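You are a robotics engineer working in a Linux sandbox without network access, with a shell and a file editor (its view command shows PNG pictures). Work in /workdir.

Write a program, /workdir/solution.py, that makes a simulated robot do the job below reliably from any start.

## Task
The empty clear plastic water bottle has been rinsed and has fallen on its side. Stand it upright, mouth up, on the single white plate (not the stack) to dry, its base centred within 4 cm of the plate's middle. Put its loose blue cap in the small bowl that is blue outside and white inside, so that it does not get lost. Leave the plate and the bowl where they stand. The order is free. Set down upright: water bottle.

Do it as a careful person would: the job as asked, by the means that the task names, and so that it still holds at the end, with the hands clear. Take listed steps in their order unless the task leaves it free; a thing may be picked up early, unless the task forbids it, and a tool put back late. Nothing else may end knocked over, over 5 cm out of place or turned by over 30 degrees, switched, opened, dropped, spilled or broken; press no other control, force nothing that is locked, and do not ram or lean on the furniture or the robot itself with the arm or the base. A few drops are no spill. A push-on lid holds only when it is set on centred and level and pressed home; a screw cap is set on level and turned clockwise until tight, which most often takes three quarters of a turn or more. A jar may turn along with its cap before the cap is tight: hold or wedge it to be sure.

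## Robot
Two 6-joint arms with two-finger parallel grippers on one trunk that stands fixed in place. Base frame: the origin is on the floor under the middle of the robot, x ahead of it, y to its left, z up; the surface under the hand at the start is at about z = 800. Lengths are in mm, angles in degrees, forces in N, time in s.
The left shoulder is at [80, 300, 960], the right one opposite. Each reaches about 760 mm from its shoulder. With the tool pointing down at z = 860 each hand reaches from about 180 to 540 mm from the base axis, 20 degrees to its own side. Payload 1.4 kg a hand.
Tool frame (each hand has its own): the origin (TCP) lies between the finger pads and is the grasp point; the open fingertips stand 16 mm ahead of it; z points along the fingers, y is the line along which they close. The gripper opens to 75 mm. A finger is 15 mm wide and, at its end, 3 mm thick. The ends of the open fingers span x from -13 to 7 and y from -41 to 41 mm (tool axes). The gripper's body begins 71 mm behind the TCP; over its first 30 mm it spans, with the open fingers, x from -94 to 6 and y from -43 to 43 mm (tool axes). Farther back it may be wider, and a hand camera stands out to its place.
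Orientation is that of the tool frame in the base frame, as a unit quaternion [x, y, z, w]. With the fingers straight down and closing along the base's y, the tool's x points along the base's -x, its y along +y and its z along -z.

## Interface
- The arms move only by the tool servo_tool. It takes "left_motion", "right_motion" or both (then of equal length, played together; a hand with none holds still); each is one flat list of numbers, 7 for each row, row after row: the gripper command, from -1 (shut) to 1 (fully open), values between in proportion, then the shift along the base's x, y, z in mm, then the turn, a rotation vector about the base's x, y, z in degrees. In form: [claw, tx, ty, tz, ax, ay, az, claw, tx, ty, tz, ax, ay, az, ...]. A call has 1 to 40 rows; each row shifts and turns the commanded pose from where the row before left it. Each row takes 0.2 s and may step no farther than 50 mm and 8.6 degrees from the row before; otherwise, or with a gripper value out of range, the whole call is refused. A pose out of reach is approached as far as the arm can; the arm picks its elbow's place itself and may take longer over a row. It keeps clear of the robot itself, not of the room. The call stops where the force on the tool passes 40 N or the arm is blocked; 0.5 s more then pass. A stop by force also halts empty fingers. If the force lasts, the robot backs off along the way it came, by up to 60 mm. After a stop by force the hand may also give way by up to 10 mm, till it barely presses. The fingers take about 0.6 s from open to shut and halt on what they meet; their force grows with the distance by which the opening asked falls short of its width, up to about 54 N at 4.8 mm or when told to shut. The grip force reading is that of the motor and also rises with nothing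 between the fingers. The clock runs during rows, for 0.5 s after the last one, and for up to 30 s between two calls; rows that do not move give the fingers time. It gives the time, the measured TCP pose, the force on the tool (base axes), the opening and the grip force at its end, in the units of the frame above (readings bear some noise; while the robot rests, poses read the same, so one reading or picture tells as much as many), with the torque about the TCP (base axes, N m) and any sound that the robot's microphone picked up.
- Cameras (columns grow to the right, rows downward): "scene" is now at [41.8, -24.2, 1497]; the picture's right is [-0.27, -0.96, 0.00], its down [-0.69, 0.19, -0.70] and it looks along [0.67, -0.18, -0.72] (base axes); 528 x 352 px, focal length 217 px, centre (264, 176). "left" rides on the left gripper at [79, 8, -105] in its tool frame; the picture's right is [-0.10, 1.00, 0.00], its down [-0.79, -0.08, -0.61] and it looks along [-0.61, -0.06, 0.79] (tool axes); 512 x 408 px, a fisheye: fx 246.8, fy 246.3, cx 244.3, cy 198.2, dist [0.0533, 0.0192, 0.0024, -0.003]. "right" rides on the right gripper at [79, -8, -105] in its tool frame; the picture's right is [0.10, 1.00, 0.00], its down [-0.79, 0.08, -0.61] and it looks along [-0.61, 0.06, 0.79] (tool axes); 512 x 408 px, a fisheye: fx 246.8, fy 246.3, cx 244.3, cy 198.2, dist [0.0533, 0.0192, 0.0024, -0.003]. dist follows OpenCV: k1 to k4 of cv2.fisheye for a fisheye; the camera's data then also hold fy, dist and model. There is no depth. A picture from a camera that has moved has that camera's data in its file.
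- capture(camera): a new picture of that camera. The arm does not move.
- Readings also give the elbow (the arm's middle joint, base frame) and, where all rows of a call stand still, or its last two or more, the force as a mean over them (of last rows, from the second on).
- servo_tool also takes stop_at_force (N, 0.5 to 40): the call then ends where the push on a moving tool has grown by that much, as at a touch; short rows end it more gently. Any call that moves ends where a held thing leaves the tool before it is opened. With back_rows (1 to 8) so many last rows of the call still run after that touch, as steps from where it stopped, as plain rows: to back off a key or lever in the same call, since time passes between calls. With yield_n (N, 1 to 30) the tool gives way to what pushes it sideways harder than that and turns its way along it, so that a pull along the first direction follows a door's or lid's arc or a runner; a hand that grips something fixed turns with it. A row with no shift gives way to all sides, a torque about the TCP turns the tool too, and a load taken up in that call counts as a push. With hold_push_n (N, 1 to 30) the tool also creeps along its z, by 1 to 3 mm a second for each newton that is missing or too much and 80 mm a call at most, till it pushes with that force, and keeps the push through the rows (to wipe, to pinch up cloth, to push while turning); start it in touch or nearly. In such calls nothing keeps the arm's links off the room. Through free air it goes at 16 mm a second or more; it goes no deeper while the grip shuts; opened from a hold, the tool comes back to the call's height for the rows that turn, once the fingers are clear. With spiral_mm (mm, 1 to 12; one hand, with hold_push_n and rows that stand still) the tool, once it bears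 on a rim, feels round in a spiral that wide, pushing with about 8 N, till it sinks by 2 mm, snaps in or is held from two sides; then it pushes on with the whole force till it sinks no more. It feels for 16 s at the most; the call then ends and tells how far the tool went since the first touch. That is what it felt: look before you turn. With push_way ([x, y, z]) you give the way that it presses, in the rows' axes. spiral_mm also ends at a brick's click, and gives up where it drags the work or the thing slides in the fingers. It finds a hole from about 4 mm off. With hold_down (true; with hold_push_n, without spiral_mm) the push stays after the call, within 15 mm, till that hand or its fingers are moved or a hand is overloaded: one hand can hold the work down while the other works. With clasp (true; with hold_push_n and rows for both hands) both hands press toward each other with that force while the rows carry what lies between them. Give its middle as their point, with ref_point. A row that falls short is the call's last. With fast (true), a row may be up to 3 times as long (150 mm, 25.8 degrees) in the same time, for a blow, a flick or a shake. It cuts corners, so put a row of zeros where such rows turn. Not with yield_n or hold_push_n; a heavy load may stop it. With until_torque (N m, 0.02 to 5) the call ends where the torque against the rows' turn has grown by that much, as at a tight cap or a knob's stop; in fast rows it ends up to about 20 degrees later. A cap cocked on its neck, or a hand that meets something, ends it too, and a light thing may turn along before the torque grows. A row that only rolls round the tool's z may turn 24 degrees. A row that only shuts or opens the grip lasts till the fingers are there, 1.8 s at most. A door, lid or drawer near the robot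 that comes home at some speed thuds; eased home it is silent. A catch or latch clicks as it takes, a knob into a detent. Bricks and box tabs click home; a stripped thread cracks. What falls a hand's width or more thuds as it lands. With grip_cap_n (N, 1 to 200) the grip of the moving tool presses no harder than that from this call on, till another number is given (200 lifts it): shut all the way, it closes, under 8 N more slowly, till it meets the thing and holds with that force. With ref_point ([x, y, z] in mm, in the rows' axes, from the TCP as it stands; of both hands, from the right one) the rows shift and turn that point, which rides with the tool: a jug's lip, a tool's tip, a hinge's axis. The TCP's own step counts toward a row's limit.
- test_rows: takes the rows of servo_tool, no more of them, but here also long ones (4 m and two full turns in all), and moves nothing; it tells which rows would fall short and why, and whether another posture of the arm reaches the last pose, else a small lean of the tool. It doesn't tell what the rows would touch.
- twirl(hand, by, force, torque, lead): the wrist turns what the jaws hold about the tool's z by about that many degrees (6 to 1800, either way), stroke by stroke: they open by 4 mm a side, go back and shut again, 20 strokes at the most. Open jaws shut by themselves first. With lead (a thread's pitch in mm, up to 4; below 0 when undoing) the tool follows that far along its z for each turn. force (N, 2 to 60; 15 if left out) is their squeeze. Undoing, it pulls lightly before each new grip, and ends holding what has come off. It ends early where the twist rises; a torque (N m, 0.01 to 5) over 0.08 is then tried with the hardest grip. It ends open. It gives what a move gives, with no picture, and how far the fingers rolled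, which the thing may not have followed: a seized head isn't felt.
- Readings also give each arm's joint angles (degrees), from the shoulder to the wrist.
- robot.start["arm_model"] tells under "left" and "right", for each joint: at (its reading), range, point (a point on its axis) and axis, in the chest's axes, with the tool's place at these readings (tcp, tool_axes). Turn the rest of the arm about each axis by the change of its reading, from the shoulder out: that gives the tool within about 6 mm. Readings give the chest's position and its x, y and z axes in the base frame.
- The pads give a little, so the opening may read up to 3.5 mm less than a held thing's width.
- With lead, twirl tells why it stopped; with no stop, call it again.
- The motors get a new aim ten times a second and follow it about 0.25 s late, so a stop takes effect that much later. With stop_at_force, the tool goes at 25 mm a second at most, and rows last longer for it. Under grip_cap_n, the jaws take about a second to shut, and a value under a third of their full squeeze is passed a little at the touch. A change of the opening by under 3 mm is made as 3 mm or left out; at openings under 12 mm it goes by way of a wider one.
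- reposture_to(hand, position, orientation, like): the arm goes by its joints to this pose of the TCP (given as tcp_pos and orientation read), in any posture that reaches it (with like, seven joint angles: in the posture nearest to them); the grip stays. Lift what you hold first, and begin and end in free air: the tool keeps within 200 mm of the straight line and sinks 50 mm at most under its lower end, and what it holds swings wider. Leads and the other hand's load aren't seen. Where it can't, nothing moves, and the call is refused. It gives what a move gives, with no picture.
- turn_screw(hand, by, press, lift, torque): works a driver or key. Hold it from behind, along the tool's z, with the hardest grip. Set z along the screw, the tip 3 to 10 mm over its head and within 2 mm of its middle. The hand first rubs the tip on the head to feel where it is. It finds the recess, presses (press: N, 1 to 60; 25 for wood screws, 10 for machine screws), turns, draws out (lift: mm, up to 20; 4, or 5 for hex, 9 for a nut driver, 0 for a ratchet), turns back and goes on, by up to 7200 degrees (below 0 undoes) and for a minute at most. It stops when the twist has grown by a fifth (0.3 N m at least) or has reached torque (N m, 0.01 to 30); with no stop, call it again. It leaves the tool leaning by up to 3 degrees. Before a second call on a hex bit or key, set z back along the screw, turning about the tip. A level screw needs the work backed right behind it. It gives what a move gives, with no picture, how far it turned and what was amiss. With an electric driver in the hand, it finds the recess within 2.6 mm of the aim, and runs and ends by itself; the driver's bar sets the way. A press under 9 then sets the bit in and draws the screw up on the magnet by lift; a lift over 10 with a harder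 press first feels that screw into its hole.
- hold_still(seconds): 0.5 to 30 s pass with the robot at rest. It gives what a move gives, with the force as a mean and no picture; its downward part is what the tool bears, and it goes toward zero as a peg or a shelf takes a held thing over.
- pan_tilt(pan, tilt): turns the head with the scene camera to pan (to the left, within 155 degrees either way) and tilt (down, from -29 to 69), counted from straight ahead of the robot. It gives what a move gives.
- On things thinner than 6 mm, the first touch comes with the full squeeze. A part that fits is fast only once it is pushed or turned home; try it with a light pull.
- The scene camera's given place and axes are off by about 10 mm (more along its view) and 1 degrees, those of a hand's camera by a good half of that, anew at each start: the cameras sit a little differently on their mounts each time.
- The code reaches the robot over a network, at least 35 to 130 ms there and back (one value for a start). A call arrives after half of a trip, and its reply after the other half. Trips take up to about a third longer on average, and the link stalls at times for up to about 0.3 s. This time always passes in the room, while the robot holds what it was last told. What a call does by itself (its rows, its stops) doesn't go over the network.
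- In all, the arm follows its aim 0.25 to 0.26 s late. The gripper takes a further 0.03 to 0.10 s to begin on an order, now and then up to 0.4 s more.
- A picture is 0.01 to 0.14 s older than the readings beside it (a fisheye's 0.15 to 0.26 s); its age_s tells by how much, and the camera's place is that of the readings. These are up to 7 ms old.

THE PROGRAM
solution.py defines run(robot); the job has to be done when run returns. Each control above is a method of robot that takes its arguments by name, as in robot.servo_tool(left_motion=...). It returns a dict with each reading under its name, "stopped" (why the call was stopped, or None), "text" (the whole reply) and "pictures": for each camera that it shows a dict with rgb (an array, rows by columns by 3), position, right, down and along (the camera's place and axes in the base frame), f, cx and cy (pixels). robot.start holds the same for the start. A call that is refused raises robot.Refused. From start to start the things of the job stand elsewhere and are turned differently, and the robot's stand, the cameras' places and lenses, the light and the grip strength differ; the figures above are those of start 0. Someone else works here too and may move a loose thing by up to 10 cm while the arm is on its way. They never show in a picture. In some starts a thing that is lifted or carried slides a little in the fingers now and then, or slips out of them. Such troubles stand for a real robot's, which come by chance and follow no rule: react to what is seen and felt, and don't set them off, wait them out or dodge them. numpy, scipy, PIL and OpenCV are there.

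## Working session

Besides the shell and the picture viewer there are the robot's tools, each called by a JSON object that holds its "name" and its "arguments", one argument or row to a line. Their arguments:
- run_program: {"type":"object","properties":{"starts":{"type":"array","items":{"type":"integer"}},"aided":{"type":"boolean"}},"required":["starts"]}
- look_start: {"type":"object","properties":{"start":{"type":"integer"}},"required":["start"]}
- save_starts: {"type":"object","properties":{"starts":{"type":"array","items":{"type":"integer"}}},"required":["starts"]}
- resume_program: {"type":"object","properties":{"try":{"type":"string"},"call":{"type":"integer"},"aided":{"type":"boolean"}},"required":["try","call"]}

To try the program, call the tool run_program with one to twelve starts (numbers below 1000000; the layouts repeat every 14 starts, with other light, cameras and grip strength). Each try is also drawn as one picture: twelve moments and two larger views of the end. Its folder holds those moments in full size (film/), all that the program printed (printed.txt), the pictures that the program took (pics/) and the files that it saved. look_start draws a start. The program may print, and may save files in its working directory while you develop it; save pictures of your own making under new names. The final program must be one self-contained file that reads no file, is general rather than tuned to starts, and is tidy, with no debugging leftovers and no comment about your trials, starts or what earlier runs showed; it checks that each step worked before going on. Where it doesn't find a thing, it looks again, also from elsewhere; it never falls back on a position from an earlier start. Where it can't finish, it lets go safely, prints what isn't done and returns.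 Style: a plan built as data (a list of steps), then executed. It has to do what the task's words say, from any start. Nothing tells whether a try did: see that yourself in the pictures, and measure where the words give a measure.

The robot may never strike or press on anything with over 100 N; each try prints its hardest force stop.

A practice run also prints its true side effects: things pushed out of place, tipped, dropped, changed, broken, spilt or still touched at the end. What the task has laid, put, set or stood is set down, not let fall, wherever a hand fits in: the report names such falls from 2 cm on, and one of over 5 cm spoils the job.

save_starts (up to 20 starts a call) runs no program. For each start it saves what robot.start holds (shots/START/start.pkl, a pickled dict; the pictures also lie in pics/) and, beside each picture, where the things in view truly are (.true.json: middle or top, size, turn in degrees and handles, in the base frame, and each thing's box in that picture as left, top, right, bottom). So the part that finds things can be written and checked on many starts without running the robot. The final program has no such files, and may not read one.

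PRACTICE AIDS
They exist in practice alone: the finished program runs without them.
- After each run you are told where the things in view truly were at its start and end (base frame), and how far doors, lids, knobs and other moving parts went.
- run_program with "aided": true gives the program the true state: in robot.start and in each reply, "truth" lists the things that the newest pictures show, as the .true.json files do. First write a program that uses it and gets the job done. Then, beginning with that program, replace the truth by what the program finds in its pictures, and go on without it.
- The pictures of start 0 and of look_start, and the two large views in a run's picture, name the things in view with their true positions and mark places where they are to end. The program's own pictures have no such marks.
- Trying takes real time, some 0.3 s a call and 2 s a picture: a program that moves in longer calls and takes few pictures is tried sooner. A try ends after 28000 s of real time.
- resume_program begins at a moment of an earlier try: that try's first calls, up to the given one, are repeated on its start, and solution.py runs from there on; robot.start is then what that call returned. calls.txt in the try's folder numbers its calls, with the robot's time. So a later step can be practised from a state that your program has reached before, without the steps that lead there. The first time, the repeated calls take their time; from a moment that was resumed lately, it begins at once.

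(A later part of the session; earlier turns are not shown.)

{"name": "run_program", "arguments": {
  "starts": [14,15,16,17,18,19,20,21,22,25,26,27],
  "aided": true
}}

```text
start 14: the program ran to its end; ended at 114 s after 66 calls; force stops 0; side effects: none; picture: runs/009_start14/film.png
truly, at the start (base frame, mm): water bottle middle [530.0, 135.0, 837.0], turned -111.0 degrees; side plate middle [489.0, -22.0, 810.0], turned 6.0 degrees; lid middle [450.0, -200.0, 806.0], turned -90.0 degrees; rice bowl middle [455.0, -305.0, 829.0], turned -83.0 degrees; sink stopper middle [530.0, 280.0, 813.0], turned 0.0 degrees; top left unit drawer middle [499.0, 605.0, 689.0], slid to 0.0 (shut 0.0, open 273.0); sesame oil bottle middle [766.0, 491.0, 870.0], turned -30.0 degrees; bottle cap middle [766.0, 491.0, 917.0], turned -30.0 degrees; blue colander middle [801.0, -396.0, 860.0], turned -90.0 degrees; top right unit drawer middle [499.0, -675.0, 688.0], slid to 0.0 (shut 0.0, open 273.0); vinegar bottle middle [821.0, 449.0, 880.0], turned -20.0 degrees
truly, at the end (base frame, mm): water bottle middle [482.0, -21.0, 913.0], turned -54.0 degrees; side plate middle [489.0, -22.0, 810.0], turned 6.0 degrees; lid middle [453.0, -305.0, 814.0], turned -33.0 degrees; rice bowl middle [455.0, -305.0, 829.0], turned -83.0 degrees; sink stopper middle [530.0, 280.0, 813.0], turned 0.0 degrees; top left unit drawer middle [499.0, 605.0, 689.0], slid to 0.0 (shut 0.0, open 273.0); top right unit drawer middle [499.0, -675.0, 688.0], slid to 0.0 (shut 0.0, open 273.0); bottle cap middle [766.0, 491.0, 917.0], turned -30.0 degrees
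truly, parts that move: top left unit drawer slides from 0 (shut) to 273 (open) mm: 0 at the start, 0 to 0 on the way, 0 at the end; top right unit drawer slides from 0 (shut) to 273 (open) mm: 0 at the start, 0 to 0 on the way, 0 at the end; right sink cupboard door turns from 0 (shut) to 108 (open) degrees: 0 at the start, 0 to 0 on the way, 0 at the end; left sink cupboard door turns from 0 (shut) to 108 (open) degrees: 0 at the start, 0 to 0 on the way, 0 at the end
Done.

start 15: the program ran to its end; ended at 111 s after 67 calls; force stops 0; side effects: none; picture: runs/009_start15/film.png
truly, at the start (base frame, mm): water bottle middle [535.0, 103.0, 843.0], turned 141.0 degrees; side plate middle [538.0, 46.0, 810.0], turned 144.0 degrees; lid middle [450.0, -200.0, 806.0], turned -90.0 degrees; rice bowl middle [481.0, -373.0, 829.0], turned -103.0 degrees; sink stopper middle [530.0, 280.0, 813.0], turned 0.0 degrees; top left unit drawer middle [499.0, 605.0, 689.0], slid to 0.0 (shut 0.0, open 273.0); sesame oil bottle middle [766.0, 491.0, 870.0], turned -30.0 degrees; bottle cap middle [766.0, 491.0, 917.0], turned -30.0 degrees; blue colander middle [801.0, -396.0, 860.0], turned -90.0 degrees; top right unit drawer middle [499.0, -675.0, 688.0], slid to 0.0 (shut 0.0, open 273.0); vinegar bottle middle [821.0, 449.0, 880.0], turned -20.0 degrees
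truly, at the end (base frame, mm): water bottle middle [539.0, 41.0, 913.0], turned -68.0 degrees; side plate middle [538.0, 46.0, 810.0], turned 144.0 degrees; lid middle [481.0, -375.0, 814.0], turned -112.0 degrees; rice bowl middle [481.0, -373.0, 829.0], turned -103.0 degrees; sink stopper middle [530.0, 280.0, 813.0], turned 0.0 degrees; top left unit drawer middle [499.0, 605.0, 689.0], slid to 0.0 (shut 0.0, open 273.0); top right unit drawer middle [499.0, -675.0, 688.0], slid to 0.0 (shut 0.0, open 273.0)
truly, parts that move: top left unit drawer slides from 0 (shut) to 273 (open) mm: 0 at the start, 0 to 0 on the way, 0 at the end; top right unit drawer slides from 0 (shut) to 273 (open) mm: 0 at the start, 0 to 0 on the way, 0 at the end; right sink cupboard door turns from 0 (shut) to 108 (open) degrees: 0 at the start, 0 to 0 on the way, 0 at the end; second right unit drawer slides from 0 (shut) to 273 (open) mm: 0 at the start, 0 to 0 on the way, 0 at the end; left sink cupboard door turns from 0 (shut) to 108 (open) degrees: 0 at the start, 0 to 0 on the way, 0 at the end
Done.

start 16: the program ran to its end; ended at 113 s after 70 calls; force stops 0; side effects: none; picture: runs/009_start16/film.png
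truly, at the start (base frame, mm): water bottle middle [580.0, 96.0, 841.0], turned -164.0 degrees; side plate middle [601.0, -49.0, 810.0], turned -46.0 degrees; lid middle [500.0, -250.0, 806.0], turned -90.0 degrees; rice bowl middle [528.0, -425.0, 829.0], turned -19.0 degrees; sink stopper middle [580.0, 230.0, 813.0], turned 0.0 degrees; top left unit drawer middle [549.0, 555.0, 689.0], slid to 0.0 (shut 0.0, open 273.0); sesame oil bottle middle [816.0, 441.0, 870.0], turned -30.0 degrees; bottle cap middle [816.0, 441.0, 917.0], turned -30.0 degrees; second left unit drawer middle [549.0, 555.0, 555.0], slid to 0.0 (shut 0.0, open 273.0)
truly, at the end (base frame, mm): water bottle middle [601.0, -50.0, 913.0], turned -73.0 degrees; side plate middle [601.0, -49.0, 810.0], turned -46.0 degrees; lid middle [532.0, -427.0, 814.0], turned -116.0 degrees; rice bowl middle [528.0, -425.0, 829.0], turned -19.0 degrees; sink stopper middle [580.0, 230.0, 813.0], turned 0.0 degrees; top left unit drawer middle [549.0, 555.0, 689.0], slid to 0.0 (shut 0.0, open 273.0)
truly, parts that move: top left unit drawer slides from 0 (shut) to 273 (open) mm: 0 at the start, 0 to 0 on the way, 0 at the end; second left unit drawer slides from 0 (shut) to 273 (open) mm: 0 at the start, 0 to 0 on the way, 0 at the end; top right unit drawer slides from 0 (shut) to 273 (open) mm: 0 at the start, 0 to 0 on the way, 0 at the end; right sink cupboard door turns from 0 (shut) to 108 (open) degrees: 0 at the start, 0 to 0 on the way, 0 at the end; second right unit drawer slides from 0 (shut) to 273 (open) mm: 0 at the start, 0 to 0 on the way, 0 at the end; left sink cupboard door turns from 0 (shut) to 108 (open) degrees: 0 at the start, 0 to 0 on the way, 0 at the end
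Done.

start 17: the program ran to its end; ended at 110 s after 66 calls; force stops 0; side effects: none; picture: runs/009_start17/film.png
truly, at the start (base frame, mm): water bottle middle [485.0, 132.0, 834.0], turned 176.0 degrees; side plate middle [434.0, -56.0, 810.0], turned -98.0 degrees; lid middle [400.0, -200.0, 806.0], turned -90.0 degrees; rice bowl middle [472.0, -295.0, 829.0], turned 179.0 degrees; sink stopper middle [480.0, 280.0, 813.0], turned 0.0 degrees; blue colander middle [751.0, -396.0, 860.0], turned -90.0 degrees; top left unit drawer middle [449.0, 605.0, 689.0], slid to 0.0 (shut 0.0, open 273.0); sesame oil bottle middle [716.0, 491.0, 870.0], turned -30.0 degrees; bottle cap middle [716.0, 491.0, 917.0], turned -30.0 degrees; vinegar bottle middle [771.0, 449.0, 880.0], turned -20.0 degrees; bottle cap middle [771.0, 449.0, 954.0], turned -20.0 degrees; chilli oil bottle middle [763.0, 506.0, 877.0], turned -50.0 degrees; top right unit drawer middle [449.0, -675.0, 688.0], slid to 0.0 (shut 0.0, open 273.0); bottle cap middle [763.0, 506.0, 930.0], turned -50.0 degrees; nail brush middle [630.0, -670.0, 817.0], turned -75.0 degrees; jar lid middle [738.0, 578.0, 902.0], turned -90.0 degrees
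truly, at the end (base frame, mm): water bottle middle [429.0, -56.0, 913.0], turned -64.0 degrees; side plate middle [434.0, -56.0, 810.0], turned -98.0 degrees; lid middle [470.0, -293.0, 814.0], turned -116.0 degrees; rice bowl middle [472.0, -295.0, 829.0], turned 179.0 degrees; sink stopper middle [480.0, 280.0, 813.0], turned 0.0 degrees; top left unit drawer middle [449.0, 605.0, 689.0], slid to 0.0 (shut 0.0, open 273.0); bottle cap middle [716.0, 491.0, 917.0], turned -30.0 degrees; top right unit drawer middle [449.0, -675.0, 688.0], slid to 0.0 (shut 0.0, open 273.0); sesame oil bottle middle [716.0, 491.0, 870.0], turned -30.0 degrees; nail brush middle [630.0, -670.0, 817.0], turned -75.0 degrees; bottle cap middle [771.0, 449.0, 954.0], turned -20.0 degrees; jar lid middle [738.0, 578.0, 902.0], turned -90.0 degrees; bottle cap middle [763.0, 506.0, 930.0], turned -50.0 degrees; blue colander middle [751.0, -396.0, 860.0], turned -90.0 degrees
truly, parts that move: top left unit drawer slides from 0 (shut) to 273 (open) mm: 0 at the start, 0 to 0 on the way, 0 at the end; top right unit drawer slides from 0 (shut) to 273 (open) mm: 0 at the start, 0 to 0 on the way, 0 at the end; right sink cupboard door turns from 0 (shut) to 108 (open) degrees: 0 at the start, 0 to 0 on the way, 0 at the end; left sink cupboard door turns from 0 (shut) to 108 (open) degrees: 0 at the start, 0 to 0 on the way, 0 at the end
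Done.

start 18: the program ran to its end; ended at 109 s after 65 calls; force stops 0; side effects: none; picture: runs/009_start18/film.png
truly, at the start (base frame, mm): water bottle middle [530.0, 186.0, 840.0], turned -97.0 degrees; side plate middle [489.0, 40.0, 810.0], turned -84.0 degrees; lid middle [450.0, -150.0, 806.0], turned -90.0 degrees; rice bowl middle [508.0, -336.0, 829.0], turned -169.0 degrees; sink stopper middle [530.0, 330.0, 813.0], turned 0.0 degrees; top right unit drawer middle [499.0, -625.0, 688.0], slid to 0.0 (shut 0.0, open 273.0); blue colander middle [801.0, -346.0, 860.0], turned -90.0 degrees; top left unit drawer middle [499.0, 655.0, 689.0], slid to 0.0 (shut 0.0, open 273.0); nail brush middle [680.0, -620.0, 817.0], turned -75.0 degrees; sesame oil bottle middle [766.0, 541.0, 870.0], turned -30.0 degrees; bottle cap middle [766.0, 541.0, 917.0], turned -30.0 degrees
truly, at the end (base frame, mm): water bottle middle [483.0, 40.0, 913.0], turned -48.0 degrees; side plate middle [489.0, 40.0, 810.0], turned -84.0 degrees; lid middle [508.0, -336.0, 814.0], turned -114.0 degrees; rice bowl middle [508.0, -336.0, 829.0], turned -169.0 degrees; sink stopper middle [530.0, 330.0, 813.0], turned 0.0 degrees; top right unit drawer middle [499.0, -625.0, 688.0], slid to 0.0 (shut 0.0, open 273.0); top left unit drawer middle [499.0, 655.0, 689.0], slid to 0.0 (shut 0.0, open 273.0); nail brush middle [680.0, -620.0, 817.0], turned -75.0 degrees
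truly, parts that move: top right unit drawer slides from 0 (shut) to 273 (open) mm: 0 at the start, 0 to 0 on the way, 0 at the end; top left unit drawer slides from 0 (shut) to 273 (open) mm: 0 at the start, 0 to 0 on the way, 0 at the end; right sink cupboard door turns from 0 (shut) to 108 (open) degrees: 0 at the start, 0 to 0 on the way, 0 at the end; second right unit drawer slides from 0 (shut) to 273 (open) mm: 0 at the start, 0 to 0 on the way, 0 at the end; left sink cupboard door turns from 0 (shut) to 108 (open) degrees: 0 at the start, 0 to 0 on the way, 0 at the end
Done.

start 19: the program ran to its end; ended at 111 s after 66 calls; force stops 0; side effects: none; picture: runs/009_start19/film.png
truly, at the start (base frame, mm): water bottle middle [538.0, 197.0, 844.0], turned -166.0 degrees; side plate middle [544.0, 57.0, 810.0], turned -160.0 degrees; lid middle [450.0, -150.0, 806.0], turned -90.0 degrees; rice bowl middle [493.0, -263.0, 829.0], turned -22.0 degrees; sink stopper middle [530.0, 330.0, 813.0], turned 0.0 degrees; top right unit drawer middle [499.0, -625.0, 688.0], slid to 0.0 (shut 0.0, open 273.0); blue colander middle [801.0, -346.0, 860.0], turned -90.0 degrees; top left unit drawer middle [499.0, 655.0, 689.0], slid to 0.0 (shut 0.0, open 273.0); nail brush middle [680.0, -620.0, 817.0], turned -75.0 degrees; sesame oil bottle middle [766.0, 541.0, 870.0], turned -30.0 degrees; bottle cap middle [766.0, 541.0, 917.0], turned -30.0 degrees
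truly, at the end (base frame, mm): water bottle middle [542.0, 54.0, 913.0], turned -51.0 degrees; side plate middle [544.0, 57.0, 810.0], turned -160.0 degrees; lid middle [495.0, -264.0, 814.0], turned -96.0 degrees; rice bowl middle [493.0, -263.0, 829.0], turned -22.0 degrees; sink stopper middle [530.0, 330.0, 813.0], turned 0.0 degrees; top right unit drawer middle [499.0, -625.0, 688.0], slid to 0.0 (shut 0.0, open 273.0); top left unit drawer middle [499.0, 655.0, 689.0], slid to 0.0 (shut 0.0, open 273.0); nail brush middle [680.0, -620.0, 817.0], turned -75.0 degrees
truly, parts that move: top right unit drawer slides from 0 (shut) to 273 (open) mm: 0 at the start, 0 to 0 on the way, 0 at the end; top left unit drawer slides from 0 (shut) to 273 (open) mm: 0 at the start, 0 to 0 on the way, 0 at the end; right sink cupboard door turns from 0 (shut) to 108 (open) degrees: 0 at the start, 0 to 0 on the way, 0 at the end; left sink cupboard door turns from 0 (shut) to 108 (open) degrees: 0 at the start, 0 to 0 on the way, 0 at the end
Done.

start 20: the program ran to its end; ended at 123 s after 77 calls; force stops 0; side effects: none; picture: runs/009_start20/film.png
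truly, at the start (base frame, mm): water bottle middle [534.0, 132.0, 834.0], turned 176.0 degrees; side plate middle [537.0, -56.0, 810.0], turned -94.0 degrees; lid middle [450.0, -200.0, 806.0], turned -90.0 degrees; rice bowl middle [550.0, -270.0, 829.0], turned -90.0 degrees; sink stopper middle [530.0, 280.0, 813.0], turned 0.0 degrees; top left unit drawer middle [499.0, 605.0, 689.0], slid to 0.0 (shut 0.0, open 273.0); blue colander middle [801.0, -396.0, 860.0], turned -90.0 degrees; sesame oil bottle middle [766.0, 491.0, 870.0], turned -30.0 degrees; bottle cap middle [766.0, 491.0, 917.0], turned -30.0 degrees; top right unit drawer middle [499.0, -675.0, 688.0], slid to 0.0 (shut 0.0, open 273.0); vinegar bottle middle [821.0, 449.0, 880.0], turned -20.0 degrees
truly, at the end (base frame, mm): water bottle middle [541.0, -57.0, 913.0], turned -60.0 degrees; side plate middle [537.0, -56.0, 810.0], turned -94.0 degrees; lid middle [550.0, -273.0, 814.0], turned -101.0 degrees; rice bowl middle [550.0, -270.0, 829.0], turned -90.0 degrees; sink stopper middle [530.0, 280.0, 813.0], turned 0.0 degrees; top left unit drawer middle [499.0, 605.0, 689.0], slid to 0.0 (shut 0.0, open 273.0); top right unit drawer middle [499.0, -675.0, 688.0], slid to 0.0 (shut 0.0, open 273.0)
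truly, parts that move: top left unit drawer slides from 0 (shut) to 273 (open) mm: 0 at the start, 0 to 0 on the way, 0 at the end; top right unit drawer slides from 0 (shut) to 273 (open) mm: 0 at the start, 0 to 0 on the way, 0 at the end; right sink cupboard door turns from 0 (shut) to 108 (open) degrees: 0 at the start, 0 to 0 on the way, 0 at the end; left sink cupboard door turns from 0 (shut) to 108 (open) degrees: 0 at the start, 0 to 0 on the way, 0 at the end
Setback while trying to put the cap in the bowl: the cap is no longer where it was
Done.

start 21: the program ran to its end; ended at 105 s after 65 calls; force stops 0; side effects: none; picture: runs/009_start21/film.png
truly, at the start (base frame, mm): water bottle middle [535.0, 112.0, 846.0], turned 135.0 degrees; side plate middle [532.0, 35.0, 810.0], turned 60.0 degrees; lid middle [450.0, -200.0, 806.0], turned -90.0 degrees; rice bowl middle [495.0, -325.0, 829.0], turned -37.0 degrees; sink stopper middle [530.0, 280.0, 813.0], turned 0.0 degrees; top left unit drawer middle [499.0, 605.0, 689.0], slid to 0.0 (shut 0.0, open 273.0); blue colander middle [801.0, -396.0, 860.0], turned -90.0 degrees; sesame oil bottle middle [766.0, 491.0, 870.0], turned -30.0 degrees; bottle cap middle [766.0, 491.0, 917.0], turned -30.0 degrees; top right unit drawer middle [499.0, -675.0, 688.0], slid to 0.0 (shut 0.0, open 273.0)
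truly, at the end (base frame, mm): water bottle middle [519.0, 45.0, 913.0], turned -73.0 degrees; side plate middle [532.0, 35.0, 810.0], turned 60.0 degrees; lid middle [496.0, -325.0, 814.0], turned -106.0 degrees; rice bowl middle [495.0, -325.0, 829.0], turned -37.0 degrees; sink stopper middle [530.0, 280.0, 813.0], turned 0.0 degrees; top left unit drawer middle [499.0, 605.0, 689.0], slid to 0.0 (shut 0.0, open 273.0); top right unit drawer middle [499.0, -675.0, 688.0], slid to 0.0 (shut 0.0, open 273.0); bottle cap middle [766.0, 491.0, 917.0], turned -30.0 degrees
truly, parts that move: top left unit drawer slides from 0 (shut) to 273 (open) mm: 0 at the start, 0 to 0 on the way, 0 at the end; top right unit drawer slides from 0 (shut) to 273 (open) mm: 0 at the start, 0 to 0 on the way, 0 at the end; right sink cupboard door turns from 0 (shut) to 108 (open) degrees: 0 at the start, 0 to 0 on the way, 0 at the end; second right unit drawer slides from 0 (shut) to 273 (open) mm: 0 at the start, 0 to 0 on the way, 0 at the end; left sink cupboard door turns from 0 (shut) to 108 (open) degrees: 0 at the start, 0 to 0 on the way, 0 at the end
Done.

start 22: the program ran to its end; ended at 146 s after 93 calls; force stops 0; side effects: none; picture: runs/009_start22/film.png
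truly, at the start (base frame, mm): water bottle middle [532.0, 86.0, 836.0], turned -179.0 degrees; side plate middle [567.0, -74.0, 810.0], turned -145.0 degrees; lid middle [450.0, -250.0, 806.0], turned -90.0 degrees; rice bowl middle [504.0, -385.0, 829.0], turned 138.0 degrees; sink stopper middle [530.0, 230.0, 813.0], turned 0.0 degrees; top left unit drawer middle [499.0, 555.0, 689.0], slid to 0.0 (shut 0.0, open 273.0); sesame oil bottle middle [766.0, 441.0, 870.0], turned -30.0 degrees; bottle cap middle [766.0, 441.0, 917.0], turned -30.0 degrees; blue colander middle [801.0, -446.0, 860.0], turned -90.0 degrees; second left unit drawer middle [499.0, 555.0, 555.0], slid to 0.0 (shut 0.0, open 273.0); vinegar bottle middle [821.0, 399.0, 880.0], turned -20.0 degrees; bottle cap middle [821.0, 399.0, 954.0], turned -20.0 degrees; chilli oil bottle middle [813.0, 456.0, 877.0], turned -50.0 degrees; bottle cap middle [813.0, 456.0, 930.0], turned -50.0 degrees
truly, at the end (base frame, mm): water bottle middle [555.0, -70.0, 913.0], turned -59.0 degrees; side plate middle [567.0, -74.0, 810.0], turned -145.0 degrees; lid middle [450.0, -250.0, 806.0], turned -90.0 degrees; rice bowl middle [504.0, -385.0, 829.0], turned 138.0 degrees; sink stopper middle [530.0, 230.0, 813.0], turned 0.0 degrees; top left unit drawer middle [499.0, 555.0, 689.0], slid to 0.0 (shut 0.0, open 273.0); bottle cap middle [766.0, 441.0, 917.0], turned -30.0 degrees
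truly, parts that move: top left unit drawer slides from 0 (shut) to 273 (open) mm: 0 at the start, 0 to 0 on the way, 0 at the end; second left unit drawer slides from 0 (shut) to 273 (open) mm: 0 at the start, 0 to 0 on the way, 0 at the end; top right unit drawer slides from 0 (shut) to 273 (open) mm: 0 at the start, 0 to 0 on the way, 0 at the end; right sink cupboard door turns from 0 (shut) to 108 (open) degrees: 0 at the start, 0 to 0 on the way, 0 at the end; left sink cupboard door turns from 0 (shut) to 108 (open) degrees: 0 at the start, 0 to 0 on the way, 0 at the end
Setback while trying to put the cap in the bowl: the cap is no longer where it was
Setback while trying to put the cap in the bowl: the cap is no longer where it was
Setback while trying to put the cap in the bowl: the cap is no longer where it was
Not done: put the cap in the bowl

start 25: the program ran to its end; ended at 110 s after 66 calls; force stops 0; side effects: none; picture: runs/009_start25/film.png
truly, at the start (base frame, mm): water bottle middle [535.0, 132.0, 834.0], turned 176.0 degrees; side plate middle [548.0, -67.0, 810.0], turned 91.0 degrees; lid middle [450.0, -200.0, 806.0], turned -90.0 degrees; rice bowl middle [514.0, -329.0, 829.0], turned 73.0 degrees; sink stopper middle [530.0, 280.0, 813.0], turned 0.0 degrees; top left unit drawer middle [499.0, 605.0, 689.0], slid to 0.0 (shut 0.0, open 273.0); sesame oil bottle middle [766.0, 491.0, 870.0], turned -30.0 degrees; blue colander middle [801.0, -396.0, 860.0], turned -90.0 degrees; bottle cap middle [766.0, 491.0, 917.0], turned -30.0 degrees; top right unit drawer middle [499.0, -675.0, 688.0], slid to 0.0 (shut 0.0, open 273.0); vinegar bottle middle [821.0, 449.0, 880.0], turned -20.0 degrees
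truly, at the end (base frame, mm): water bottle middle [551.0, -73.0, 913.0], turned -59.0 degrees; side plate middle [548.0, -67.0, 810.0], turned 91.0 degrees; lid middle [514.0, -329.0, 814.0], turned -106.0 degrees; rice bowl middle [514.0, -329.0, 829.0], turned 73.0 degrees; sink stopper middle [530.0, 280.0, 813.0], turned 0.0 degrees; top left unit drawer middle [499.0, 605.0, 689.0], slid to 0.0 (shut 0.0, open 273.0); top right unit drawer middle [499.0, -675.0, 688.0], slid to 0.0 (shut 0.0, open 273.0); bottle cap middle [766.0, 491.0, 917.0], turned -30.0 degrees
truly, parts that move: top left unit drawer slides from 0 (shut) to 273 (open) mm: 0 at the start, 0 to 0 on the way, 0 at the end; top right unit drawer slides from 0 (shut) to 273 (open) mm: 0 at the start, 0 to 0 on the way, 0 at the end; right sink cupboard door turns from 0 (shut) to 108 (open) degrees: 0 at the start, 0 to 0 on the way, 0 at the end; second right unit drawer slides from 0 (shut) to 273 (open) mm: 0 at the start, 0 to 0 on the way, 0 at the end; left sink cupboard door turns from 0 (shut) to 108 (open) degrees: 0 at the start, 0 to 0 on the way, 0 at the end
Done.

start 26: the program ran to its end; ended at 198 s after 105 calls; force stops 0; side effects: none; picture: runs/009_start26/film.png
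truly, at the start (base frame, mm): water bottle middle [525.0, 113.0, 848.0], turned 55.0 degrees; side plate middle [538.0, 31.0, 810.0], turned -107.0 degrees; lid middle [450.0, -200.0, 806.0], turned -90.0 degrees; rice bowl middle [534.0, -305.0, 829.0], turned -179.0 degrees; sink stopper middle [530.0, 280.0, 813.0], turned 0.0 degrees; top left unit drawer middle [499.0, 605.0, 689.0], slid to 0.0 (shut 0.0, open 273.0); sesame oil bottle middle [766.0, 491.0, 870.0], turned -30.0 degrees; bottle cap middle [766.0, 491.0, 917.0], turned -30.0 degrees; blue colander middle [801.0, -396.0, 860.0], turned -90.0 degrees; top right unit drawer middle [499.0, -675.0, 688.0], slid to 0.0 (shut 0.0, open 273.0); vinegar bottle middle [821.0, 449.0, 880.0], turned -20.0 degrees
truly, at the end (base frame, mm): water bottle middle [527.0, 31.0, 913.0], turned 164.0 degrees; side plate middle [526.0, 35.0, 810.0], turned -123.0 degrees; lid middle [531.0, -306.0, 814.0], turned -103.0 degrees; rice bowl middle [534.0, -305.0, 829.0], turned -179.0 degrees; sink stopper middle [530.0, 281.0, 813.0], turned 0.0 degrees; top left unit drawer middle [499.0, 605.0, 689.0], slid to 0.0 (shut 0.0, open 273.0); top right unit drawer middle [499.0, -675.0, 688.0], slid to 0.0 (shut 0.0, open 273.0); bottle cap middle [766.0, 491.0, 917.0], turned -30.0 degrees
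truly, parts that move: top left unit drawer slides from 0 (shut) to 273 (open) mm: 0 at the start, 0 to 0 on the way, 0 at the end; top right unit drawer slides from 0 (shut) to 273 (open) mm: 0 at the start, 0 to 0 on the way, 0 at the end; right sink cupboard door turns from 0 (shut) to 108 (open) degrees: 0 at the start, 0 to 0 on the way, 0 at the end; left sink cupboard door turns from 0 (shut) to 108 (open) degrees: 0 at the start, 0 to 0 on the way, 0 at the end; turntable tray turns from 0 (shut) to 360 (open) degrees: -0 at the start, -0 to -0 on the way, -0 at the end
   STOP 48 stopped in row 29 (left hand): the held thing left the tool; the commanded pose is now the measured one
Setback while trying to stand the bottle on the plate: the left arm stopped: stopped in row 29 (left hand): the held thing left the tool; the commanded pose is now the measured one
   STOP 49 stopped in row 24 (left hand): the held thing left the tool; the commanded pose is now the measured one
   !! truth moved side plate [538.0, 31.0, 810.0] [534.0, 36.0, 822.0]
   !! truth moved side plate [534.0, 36.0, 822.0] [535.0, 38.0, 827.0]
Setback while trying to stand the bottle on the plate: the left hand is held up
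   !! truth moved side plate [535.0, 38.0, 827.0] [529.0, 32.0, 810.0]
   !! truth moved side plate [529.0, 32.0, 810.0] [526.0, 34.0, 810.0]
   !! truth moved side plate [526.0, 34.0, 810.0] [526.0, 36.0, 817.0]
   !! truth moved side plate [526.0, 36.0, 817.0] [526.0, 35.0, 810.0]
Done.

start 27: the program ran to its end; ended at 107 s after 65 calls; force stops 0; side effects: none; picture: runs/009_start27/film.png
truly, at the start (base frame, mm): water bottle middle [536.0, 125.0, 832.0], turned 173.0 degrees; side plate middle [596.0, -72.0, 810.0], turned 94.0 degrees; lid middle [450.0, -200.0, 806.0], turned -90.0 degrees; rice bowl middle [507.0, -336.0, 829.0], turned 178.0 degrees; sink stopper middle [530.0, 280.0, 813.0], turned 0.0 degrees; top left unit drawer middle [499.0, 605.0, 689.0], slid to 0.0 (shut 0.0, open 273.0); blue colander middle [801.0, -396.0, 860.0], turned -90.0 degrees; sesame oil bottle middle [766.0, 491.0, 870.0], turned -30.0 degrees; bottle cap middle [766.0, 491.0, 917.0], turned -30.0 degrees; top right unit drawer middle [499.0, -675.0, 688.0], slid to 0.0 (shut 0.0, open 273.0)
truly, at the end (base frame, mm): water bottle middle [586.0, -69.0, 913.0], turned -64.0 degrees; side plate middle [596.0, -72.0, 810.0], turned 94.0 degrees; lid middle [508.0, -335.0, 814.0], turned -108.0 degrees; rice bowl middle [507.0, -336.0, 829.0], turned 178.0 degrees; sink stopper middle [530.0, 280.0, 813.0], turned 0.0 degrees; top left unit drawer middle [499.0, 605.0, 689.0], slid to 0.0 (shut 0.0, open 273.0); top right unit drawer middle [499.0, -675.0, 688.0], slid to 0.0 (shut 0.0, open 273.0); bottle cap middle [766.0, 491.0, 917.0], turned -30.0 degrees
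truly, parts that move: top left unit drawer slides from 0 (shut) to 273 (open) mm: 0 at the start, 0 to 0 on the way, 0 at the end; top right unit drawer slides from 0 (shut) to 273 (open) mm: 0 at the start, 0 to 0 on the way, 0 at the end; right sink cupboard door turns from 0 (shut) to 108 (open) degrees: 0 at the start, 0 to 0 on the way, 0 at the end; second right unit drawer slides from 0 (shut) to 273 (open) mm: 0 at the start, 0 to 0 on the way, 0 at the end; left sink cupboard door turns from 0 (shut) to 108 (open) degrees: 0 at the start, 0 to 0 on the way, 0 at the end
Done.
```

```bash
cd /workdir && sed -n '/bottle_is_on_plate/,$p' runs/009_start26/trace.txt | cut -c1-230; echo; grep -v hint runs/009_start22/trace.txt | head -24| cut -c1-200; grep "track cap" runs/009_*/trace.txt | cut -c1-120
```

```text
33   look bottle_is_on_plate/seek/view_of skew [-0.9  0.4 -0.8]
     sight plate 0.70 at [541.  22. 817.] err [ 3.3 -9.1 -2.1] 
34 t55 left travel [474. 139. 994.] err [-1.7  0.3  0.9] 0.2deg slack 6 lean 16 gap 75.0
35   look find_bottle/seek/view_of skew [-0.7  0.5 -0.8]
     sight bottle 0.63 at [527. 113. 847.] err [ 2.1  0.  -0.6] tilt 105.5/106 hd -87
36 t62 left travel [464.  49. 913.] err [-0.7  0.8 -0.5] 0.6deg slack 5 lean 53 gap 75.0
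37   look grasp_bottle skew [-0.6  0.2 -0.6]
     track bottle 0.84 at [523. 111. 851.] err [-1.8 -2.3  3.4] tilt 105.9/106 hd -88
40 t68 left slide [497.  81. 893.] err [-0.7  0.3 -3. ] 0.4deg slack 13 lean 41 gap 75.0
41   look grasp_bottle skew [ 0.2  0.6 -0.2]
     track bottle 0.81 at [525. 112. 849.] err [-0.1 -0.8  0.7] tilt 105.4/106 hd -88
43 t71 left slide [523. 106. 851.] err [ 0.8 -0.4  1.8] 0.3deg slack 26 lean 40 gap 75.0
44   look grasp_bottle skew [ 0.3  0.1 -0.1]
     track bottle 0.67 at [525. 113. 847.] err [ 0.1  0.  -0.6] tilt 106.1/106 hd -88
45 grip 0 -> 59.6 6.9
46 t76 left slide [524. 105. 910.] err [-1.7  2.6 -8.1] 1.3deg slack 16 lean 40 gap 59.6
47   look grasp_bottle skew [-0.4 -0.2 -0.1]
     held bottle 0.87 at [524. 115. 897.] err [ 1.3 -1.1 -0. ] tilt 105.7/107 hd -89 grip [-0.9 -1.4  7.9] slant [ -0.5 -11.9]
   STOP 48 stopped in row 29 (left hand): the held thing left the tool; the commanded pose is now the measured one
Setback while trying to stand the bottle on the plate: the left arm stopped: stopped in row 29 (left hand): the held thing left the tool; the commanded pose is now the measured one
   STOP 49 stopped in row 24 (left hand): the held thing left the tool; the commanded pose is now the measured one
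50 t97 left travel [ 330.  435. 1000.] err [-1.5  0.6 -0.5] 0.3deg slack 13 lean 15 gap 0.0
     hint plate 0.63 at [524.  18. 819.] err [-13.5 -13.4  -0.3]  | plate 0.28 at [ 700. -117.  819.] err [ 161.7 -147.5    0.2]  | plate 0.24 at [547.  64. 820.] err [ 9.3 32.9  1. ] 
     hint bowl 0.91 at [ 519. -314.  867.] err [-14.6  -8.9   9.5]  | bowl 0.91 at [ 525. -319.  859.] err [ -9.2 -13.6   1.8]  | bowl 0.57 at [ 542. -321.  840.] err [  8.4 -15.7 -17.2] 
     hint bottle 0.60 at [511. 126. 852.] err [-14.8 -10.8   2. ] tilt 83.1/81 hd -77 | bottle 0.59 at [515. 127. 847.] err [-10.7  -9.9  -3.2] tilt 83.1/81 hd -77 | bottle 0.59 at [518. 128. 844.] err [-7.9 -9.4 -5.8] tilt 82.0/8
     hint cap 0.72 at [ 537. -329.  804.] err [  6.1 -22.6 -10.3]  | cap 0.51 at [ 515. -316.  807.] err [-15.8 -10.4  -6.5]  | cap 0.39 at [ 494. -343.  804.] err [-36.6 -37.  -10.3] 
53 t106 left travel [440.  69. 985.] err [-1.6 -0.6 -0.9] 0.3deg slack 44 lean 38 gap 0.0
54   look bottle_is_on_plate/seek/view_of skew [-0.5  1.3 -1.2]
     sight plate 0.70 at [536.  26. 816.] err [-1.7 -5.5 -2.5] 
55 t109 left travel [ 462.  159. 1013.] err [-0.8  0.1 -0.7] 0.1deg slack 5 lean 16 gap 0.0
56   look find_bottle/seek/view_of skew [-1.   0.3 -1.1]
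     sight bottle 0.60 at [529. 138. 848.] err [ 2.7  1.2 -1.9] tilt 80.2/81 hd -79
57 t116 left travel [502. 125. 955.] err [ 1.  -0.7  0.9] 0.5deg slack 2 lean 15 gap 0.0
58   look grasp_bottle skew [ 0.8  0.9 -1. ]
     track bottle 0.69 at [524. 134. 848.] err [-2.1 -2.9 -2.2] tilt 80.8/81 hd -79
59 t119 left slide [512. 124. 904.] err [-0.7  0.   0.4] 0.3deg slack 12 lean 14 gap 0.0
60   look grasp_bottle skew [ 0.3  0.9 -0.9]
     track bottle 0.69 at [525. 136. 849.] err [-1.1 -0.6 -0.7] tilt 81.4/81 hd -79
   !! truth moved side plate [538.0, 31.0, 810.0] [534.0, 36.0, 822.0]
   !! truth moved side plate [534.0, 36.0, 822.0] [535.0, 38.0, 827.0]
Setback while trying to stand the bottle on the plate: the left hand is held up
   !! truth moved side plate [535.0, 38.0, 827.0] [529.0, 32.0, 810.0]
65 t129 left slide [524. 121. 940.] err [ 0.7 -1.5 -9.6] 1.0deg slack 12 lean 19 gap 0.0
66 grip 75.0 -> 74.5 0.1
67 t135 left travel [ 330.  435. 1000.] err [-0.6 -0.4  0.2] 0.1deg slack 14 lean 15 gap 74.5
     hint plate 0.72 at [505.  25. 818.] err [-24.2  -7.1  -0.8]  | plate 0.71 at [501.  26. 823.] err [-27.8  -6.3   3.6]  | plate 0.29 at [ 688. -113.  818.] err [ 158.8 -145.4   -0.8] 
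     hint bowl 0.92 at [ 515. -311.  857.] err [-18.9  -5.6   0.4]  | bowl 0.92 at [ 510. -307.  864.] err [-24.4  -1.9   6.7]  | bowl 0.91 at [ 511. -310.  861.] err [-22.8  -4.9   3.9] 
     hint bottle 0.56 at [582. 147. 831.] err [-26.   -9.1  -0.7] tilt 93.2/91 hd -76 | bottle 0.56 at [588. 148. 825.] err [-20.5  -7.9  -7. ] tilt 92.1/91 hd -77 | bottle 0.55 at [576. 145. 838.] err [-32.4 -10.5   6.3] tilt 94.
     hint cap 0.71 at [ 526. -319.  804.] err [ -5.2 -13.  -10.1]  | cap 0.69 at [ 518. -315.  813.] err [-12.6  -9.2  -1.3]  | cap 0.36 at [ 480. -324.  805.] err [-51.3 -17.7  -8.8] 
70 t143 left travel [421.  77. 984.] err [-1.5  0.4 -1. ] 0.5deg slack 46 lean 38 gap 74.5
71   look bottle_is_on_plate/seek/view_of skew [-0.8  0.6 -0.8]
     sight plate 0.72 at [529.  27. 822.] err [ 0.1 -4.7  2.7] 
72 t146 left travel [523. 178. 993.] err [-1.1 -0.9  0.6] 0.2deg slack 5 lean 19 gap 74.5
73   look find_bottle/seek/view_of skew [-1.1 -0.1 -0.9]
     sight bottle 0.65 at [611. 159. 835.] err [3.3 2.7 3.1] tilt 91.3/91 hd -76
74 t152 left travel [560. 116. 924.] err [ 0.5 -1.   1.6] 0.7deg slack 6 lean 36 gap 74.5
75   look grasp_bottle skew [ 0.9  1.  -0.2]
     track bottle 0.71 at [604. 154. 833.] err [-3.5 -1.6  0.9] tilt 91.4/91 hd -76
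76 t154 left slide [582. 131. 881.] err [-0.7 -0.3  0.8] 0.3deg slack 5 lean 33 gap 74.5
77   look grasp_bottle skew [ 0.7  0.7 -0.1]
     track bottle 0.70 at [607. 157. 833.] err [-1.1  0.8  1.1] tilt 91.3/91 hd -76
   !! truth moved side plate [529.0, 32.0, 810.0] [526.0, 34.0, 810.0]
   !! truth moved side plate [526.0, 34.0, 810.0] [526.0, 36.0, 817.0]
79 t158 left slide [606. 151. 837.] err [1.6 0.4 0.2] 0.7deg slack 9 lean 34 gap 74.5
80   look grasp_bottle skew [ 0.7  1.  -0.5]
     track bottle 0.67 at [607. 157. 832.] err [ 0.2  1.7 -0.3] tilt 91.4/92 hd -73
   !! truth moved side plate [526.0, 36.0, 817.0] [526.0, 35.0, 810.0]
81 grip 0 -> 58.2 9.9
83 t165 left slide [608. 151. 896.] err [-0.3  0.5 -4.6] 0.1deg slack 9 lean 36 gap 58.2
84   look grasp_bottle skew [ 1.3  1.1 -0.2]
     held bottle 0.78 at [611. 156. 881.] err [ 1.6 -1.5 -1.9] tilt 86.7/89 hd -76 grip [-3.4 -1.2  8.7] slant [  1.  -14.1]
85 t172 left travel [522.  33. 971.] err [-1.3  0.  -1. ] 0.5deg slack 40 lean 76 gap 60.2
86   look turn_bottle skew [ 0.2  0.7 -0.6]
     held bottle 0.60 at [527.  27. 969.] err [-0.  -4.5  2.5] tilt 0.1/3 hd -97 grip [-4.4 -2.4  8.1] slant [  1.2 -13.9]
88 t175 left slide [523.  34. 941.] err [ 0.2 -0.7 -0.8] 0.4deg slack 38 lean 76 gap 59.9
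89   look lower_bottle skew [ 0.4  0.9 -0.9]
     held bottle 0.65 at [531.  27. 937.] err [ 1.7 -2.3  0.9] tilt 1.0/4 hd 25 grip [-5.  -1.5  9.2] slant [  1.5 -14. ]
98 touched [975.0, 943.2, 943.2, 939.5, 936.0, 930.7, 928.0, 923.3, 921.0, 921.1, 920.7, 921.2]
99   look lower_bottle skew [ 0.   0.6 -0.5]
     held bottle 0.64 at [534.  26. 917.] err [ 2.1 -2.3  3.2] tilt 0.6/3 hd 22 grip [-5.3 -1.5  9.6] slant [  1.7 -12.2]
100 grip 75.0 -> 74.8 0.1
102 t190 left slide [466.  67. 933.] err [-0.6  1.  -0.7] 0.4deg slack 20 lean 77 gap 74.8
103 t193 left travel [444.  77. 988.] err [-1.1  0.1 -0.9] 0.2deg slack 44 lean 38 gap 74.8
104   look bottle_is_on_plate/seek/view_of skew [-0.6  0.8 -1. ]
     sight plate 0.62 at [524.  30. 820.] err [-1.8 -4.7  1.3] 
105 t198 left travel [ 330.  435. 1000.] err [-0.8 -1.6 -1. ] 0.3deg slack 14 lean 15 gap 74.8
Done.

1 t3 left travel [ 330.  435. 1000.] err [-0.5 -0.4 -1.9] 0.1deg slack 13 lean 15 gap 75.0
2 t5 right travel [ 330. -435. 1000.] err [-1.   0.1 -0.7] 0.3deg slack 13 lean 15 gap 75.0
5 t11 right travel [ 499. -382.  955.] err [-1.   0.5 -0.9] 0.3deg slack 2 lean 10 gap 75.0
6   look cap_is_in_bowl/seek/view_of skew [-1.  -5.1 -0.6]
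     sight bowl 0.58 at [ 500. -376.  861.] err [-4.   9.2  4.1] 
7 t14 right travel [ 441. -255.  938.] err [ 1.9  1.6 -0.2] 0.0deg slack 10 lean 10 gap 75.0
8   look find_cap/seek/view_of skew [-0.9 -5.7 -0.3]
     sight cap 0.77 at [ 452. -252.  804.] err [ 2.1 -1.8 -2.2] 
     sight plate 0.71 at [566. -76. 823.] err [-1.1 -2.1  3.8] 
9 grip 54.0 -> 54.0 0.1
10 t18 right travel [ 429. -255.  880.] err [ 2.1  0.4 -1. ] 0.4deg slack 30 lean 15 gap 54.0
11   look grasp_cap skew [-0.8 -5.9 -0. ]
     track cap 0.66 at [ 453. -252.  805.] err [ 3.3 -1.5 -1.1] 
13 t21 right slide [ 442. -253.  838.] err [-1.5  0.2  0.8] 0.3deg slack 37 lean 15 gap 54.0
14   look grasp_cap skew [-0.3 -5.8 -0.4]
     track cap 0.53 at [ 453. -253.  806.] err [ 3.1 -2.9 -0.3] 
17 t25 right slide [ 447. -254.  818.] err [1.5 0.2 1.1] 0.4deg slack 40 lean 15 gap 53.9
18   look grasp_cap skew [-0.7 -5.8 -0.3]
  18 track raised the cap is no longer where it was
Setback while trying to put the cap in the bowl: the cap is no longer where it was
20 t29 right slide [ 430. -256.  887.] err [ 0.3 -0.8  0. ] 0.3deg slack 29 lean 15 gap 54.0
21 grip 75.0 -> 75.0 0.0
22 t33 right travel [ 330. -435. 1000.] err [-1.5  2.   0.4] 0.3deg slack 8 lean 15 gap 75.0
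25 t39 right travel [ 491. -376.  953.] err [-3.  -0.6  1. ] 0.2deg slack 4 lean 15 gap 75.0
runs/009_start14/trace.txt:     track cap 0.66 at [ 455. -205.  804.] err [ 4.6 -4.8 -1.5] 
runs/009_start14/trace.txt:     track cap 0.64 at [ 455. -206.  803.] err [ 5.1 -5.9 -3. ] 
runs/009_start14/trace.txt:     track cap 0.57 at [ 456. -206.  802.] err [ 5.5 -6.2 -3.6] 
runs/009_start15/trace.txt:     track cap 0.70 at [ 452. -201.  803.] err [ 2.4 -1.1 -2.6] 
runs/009_start15/trace.txt:     track cap 0.65 at [ 452. -201.  805.] err [ 1.8 -0.7 -1.4] 
runs/009_start15/trace.txt:     track cap 0.58 at [ 451. -198.  805.] err [ 1.1  1.8 -0.7] 
runs/009_start16/trace.txt:     track cap 0.61 at [ 504. -250.  800.] err [ 3.9  0.2 -5.8] 
runs/009_start16/trace.txt:     track cap 0.51 at [ 503. -250.  801.] err [ 3.4  0.4 -4.7] 
runs/009_start16/trace.txt:     track cap 0.43 at [ 503. -250.  802.] err [ 3.   0.4 -3.9] 
runs/009_start17/trace.txt:     track cap 0.57 at [ 403. -196.  805.] err [ 3.4  3.9 -0.7] 
runs/009_start17/trace.txt:     track cap 0.57 at [ 402. -196.  807.] err [2.3 3.9 0.8] 
runs/009_start17/trace.txt:     track cap 0.56 at [ 401. -195.  808.] err [1.3 4.5 1.6] 
runs/009_start18/trace.txt:     track cap 0.67 at [ 450. -148.  804.] err [ 0.2  1.7 -1.9] 
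runs/009_start18/trace.txt:     track cap 0.65 at [ 450. -149.  804.] err [ 0.5  0.6 -2.3] 
runs/009_start18/trace.txt:     track cap 0.59 at [ 450. -149.  805.] err [ 0.4  1.  -0.7] 
runs/009_start19/trace.txt:     track cap 0.65 at [ 453. -150.  802.] err [ 3.4 -0.1 -3.9] 
runs/009_start19/trace.txt:     track cap 0.49 at [ 453. -150.  804.] err [ 2.9  0.3 -2.4] 
runs/009_start19/trace.txt:     track cap 0.44 at [ 452. -150.  805.] err [ 2.2 -0.3 -1.4] 
runs/009_start20/trace.txt:     track cap 0.71 at [ 451. -201.  804.] err [ 0.9 -0.8 -2.2] 
runs/009_start20/trace.txt:     track cap 0.66 at [ 451. -198.  804.] err [ 1.4  2.4 -2.2] 
runs/009_start20/trace.txt:     track cap 0.55 at [ 451. -197.  805.] err [ 1.3  2.9 -1. ] 
runs/009_start21/trace.txt:     track cap 0.66 at [ 453. -197.  805.] err [ 3.1  2.8 -0.9] 
runs/009_start21/trace.txt:     track cap 0.61 at [ 451. -196.  805.] err [ 1.2  4.4 -0.6] 
runs/009_start21/trace.txt:     track cap 0.52 at [ 451. -192.  806.] err [0.6 7.7 0.4] 
runs/009_start22/trace.txt:     track cap 0.66 at [ 453. -252.  805.] err [ 3.3 -1.5 -1.1] 
runs/009_start22/trace.txt:     track cap 0.53 at [ 453. -253.  806.] err [ 3.1 -2.9 -0.3] 
runs/009_start22/trace.txt:     track cap 0.66 at [ 454. -253.  805.] err [ 3.7 -3.  -1.4] 
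runs/009_start22/trace.txt:     track cap 0.52 at [ 453. -253.  805.] err [ 3.5 -3.2 -0.6] 
runs/009_start22/trace.txt:     track cap 0.66 at [ 453. -251.  804.] err [ 3.2 -1.2 -2. ] 
runs/009_start22/trace.txt:     track cap 0.49 at [ 453. -252.  806.] err [ 2.8 -2.  -0.3] 
runs/009_start25/trace.txt:     track cap 0.76 at [ 451. -197.  805.] err [ 0.7  2.6 -0.9] 
runs/009_start25/trace.txt:     track cap 0.71 at [ 452. -199.  804.] err [ 2.4  1.2 -2. ] 
runs/009_start25/trace.txt:     track cap 0.64 at [ 452. -199.  805.] err [ 2.3  1.2 -1. ] 
runs/009_start26/trace.txt:     track cap 0.70 at [ 453. -198.  802.] err [ 3.2  2.2 -3.5] 
runs/009_start26/trace.txt:     track cap 0.64 at [ 453. -198.  802.] err [ 3.2  1.8 -3.5] 
runs/009_start26/trace.txt:     track cap 0.57 at [ 453. -198.  803.] err [ 3.4  2.  -2.9] 
runs/009_start27/trace.txt:     track cap 0.70 at [ 453. -197.  804.] err [ 2.6  3.2 -1.6] 
runs/009_start27/trace.txt:     track cap 0.68 at [ 452. -195.  805.] err [ 1.8  4.6 -1.3] 
runs/009_start27/trace.txt:     track cap 0.58 at [ 452. -195.  805.] err [ 1.9  5.5 -1.4] 
```

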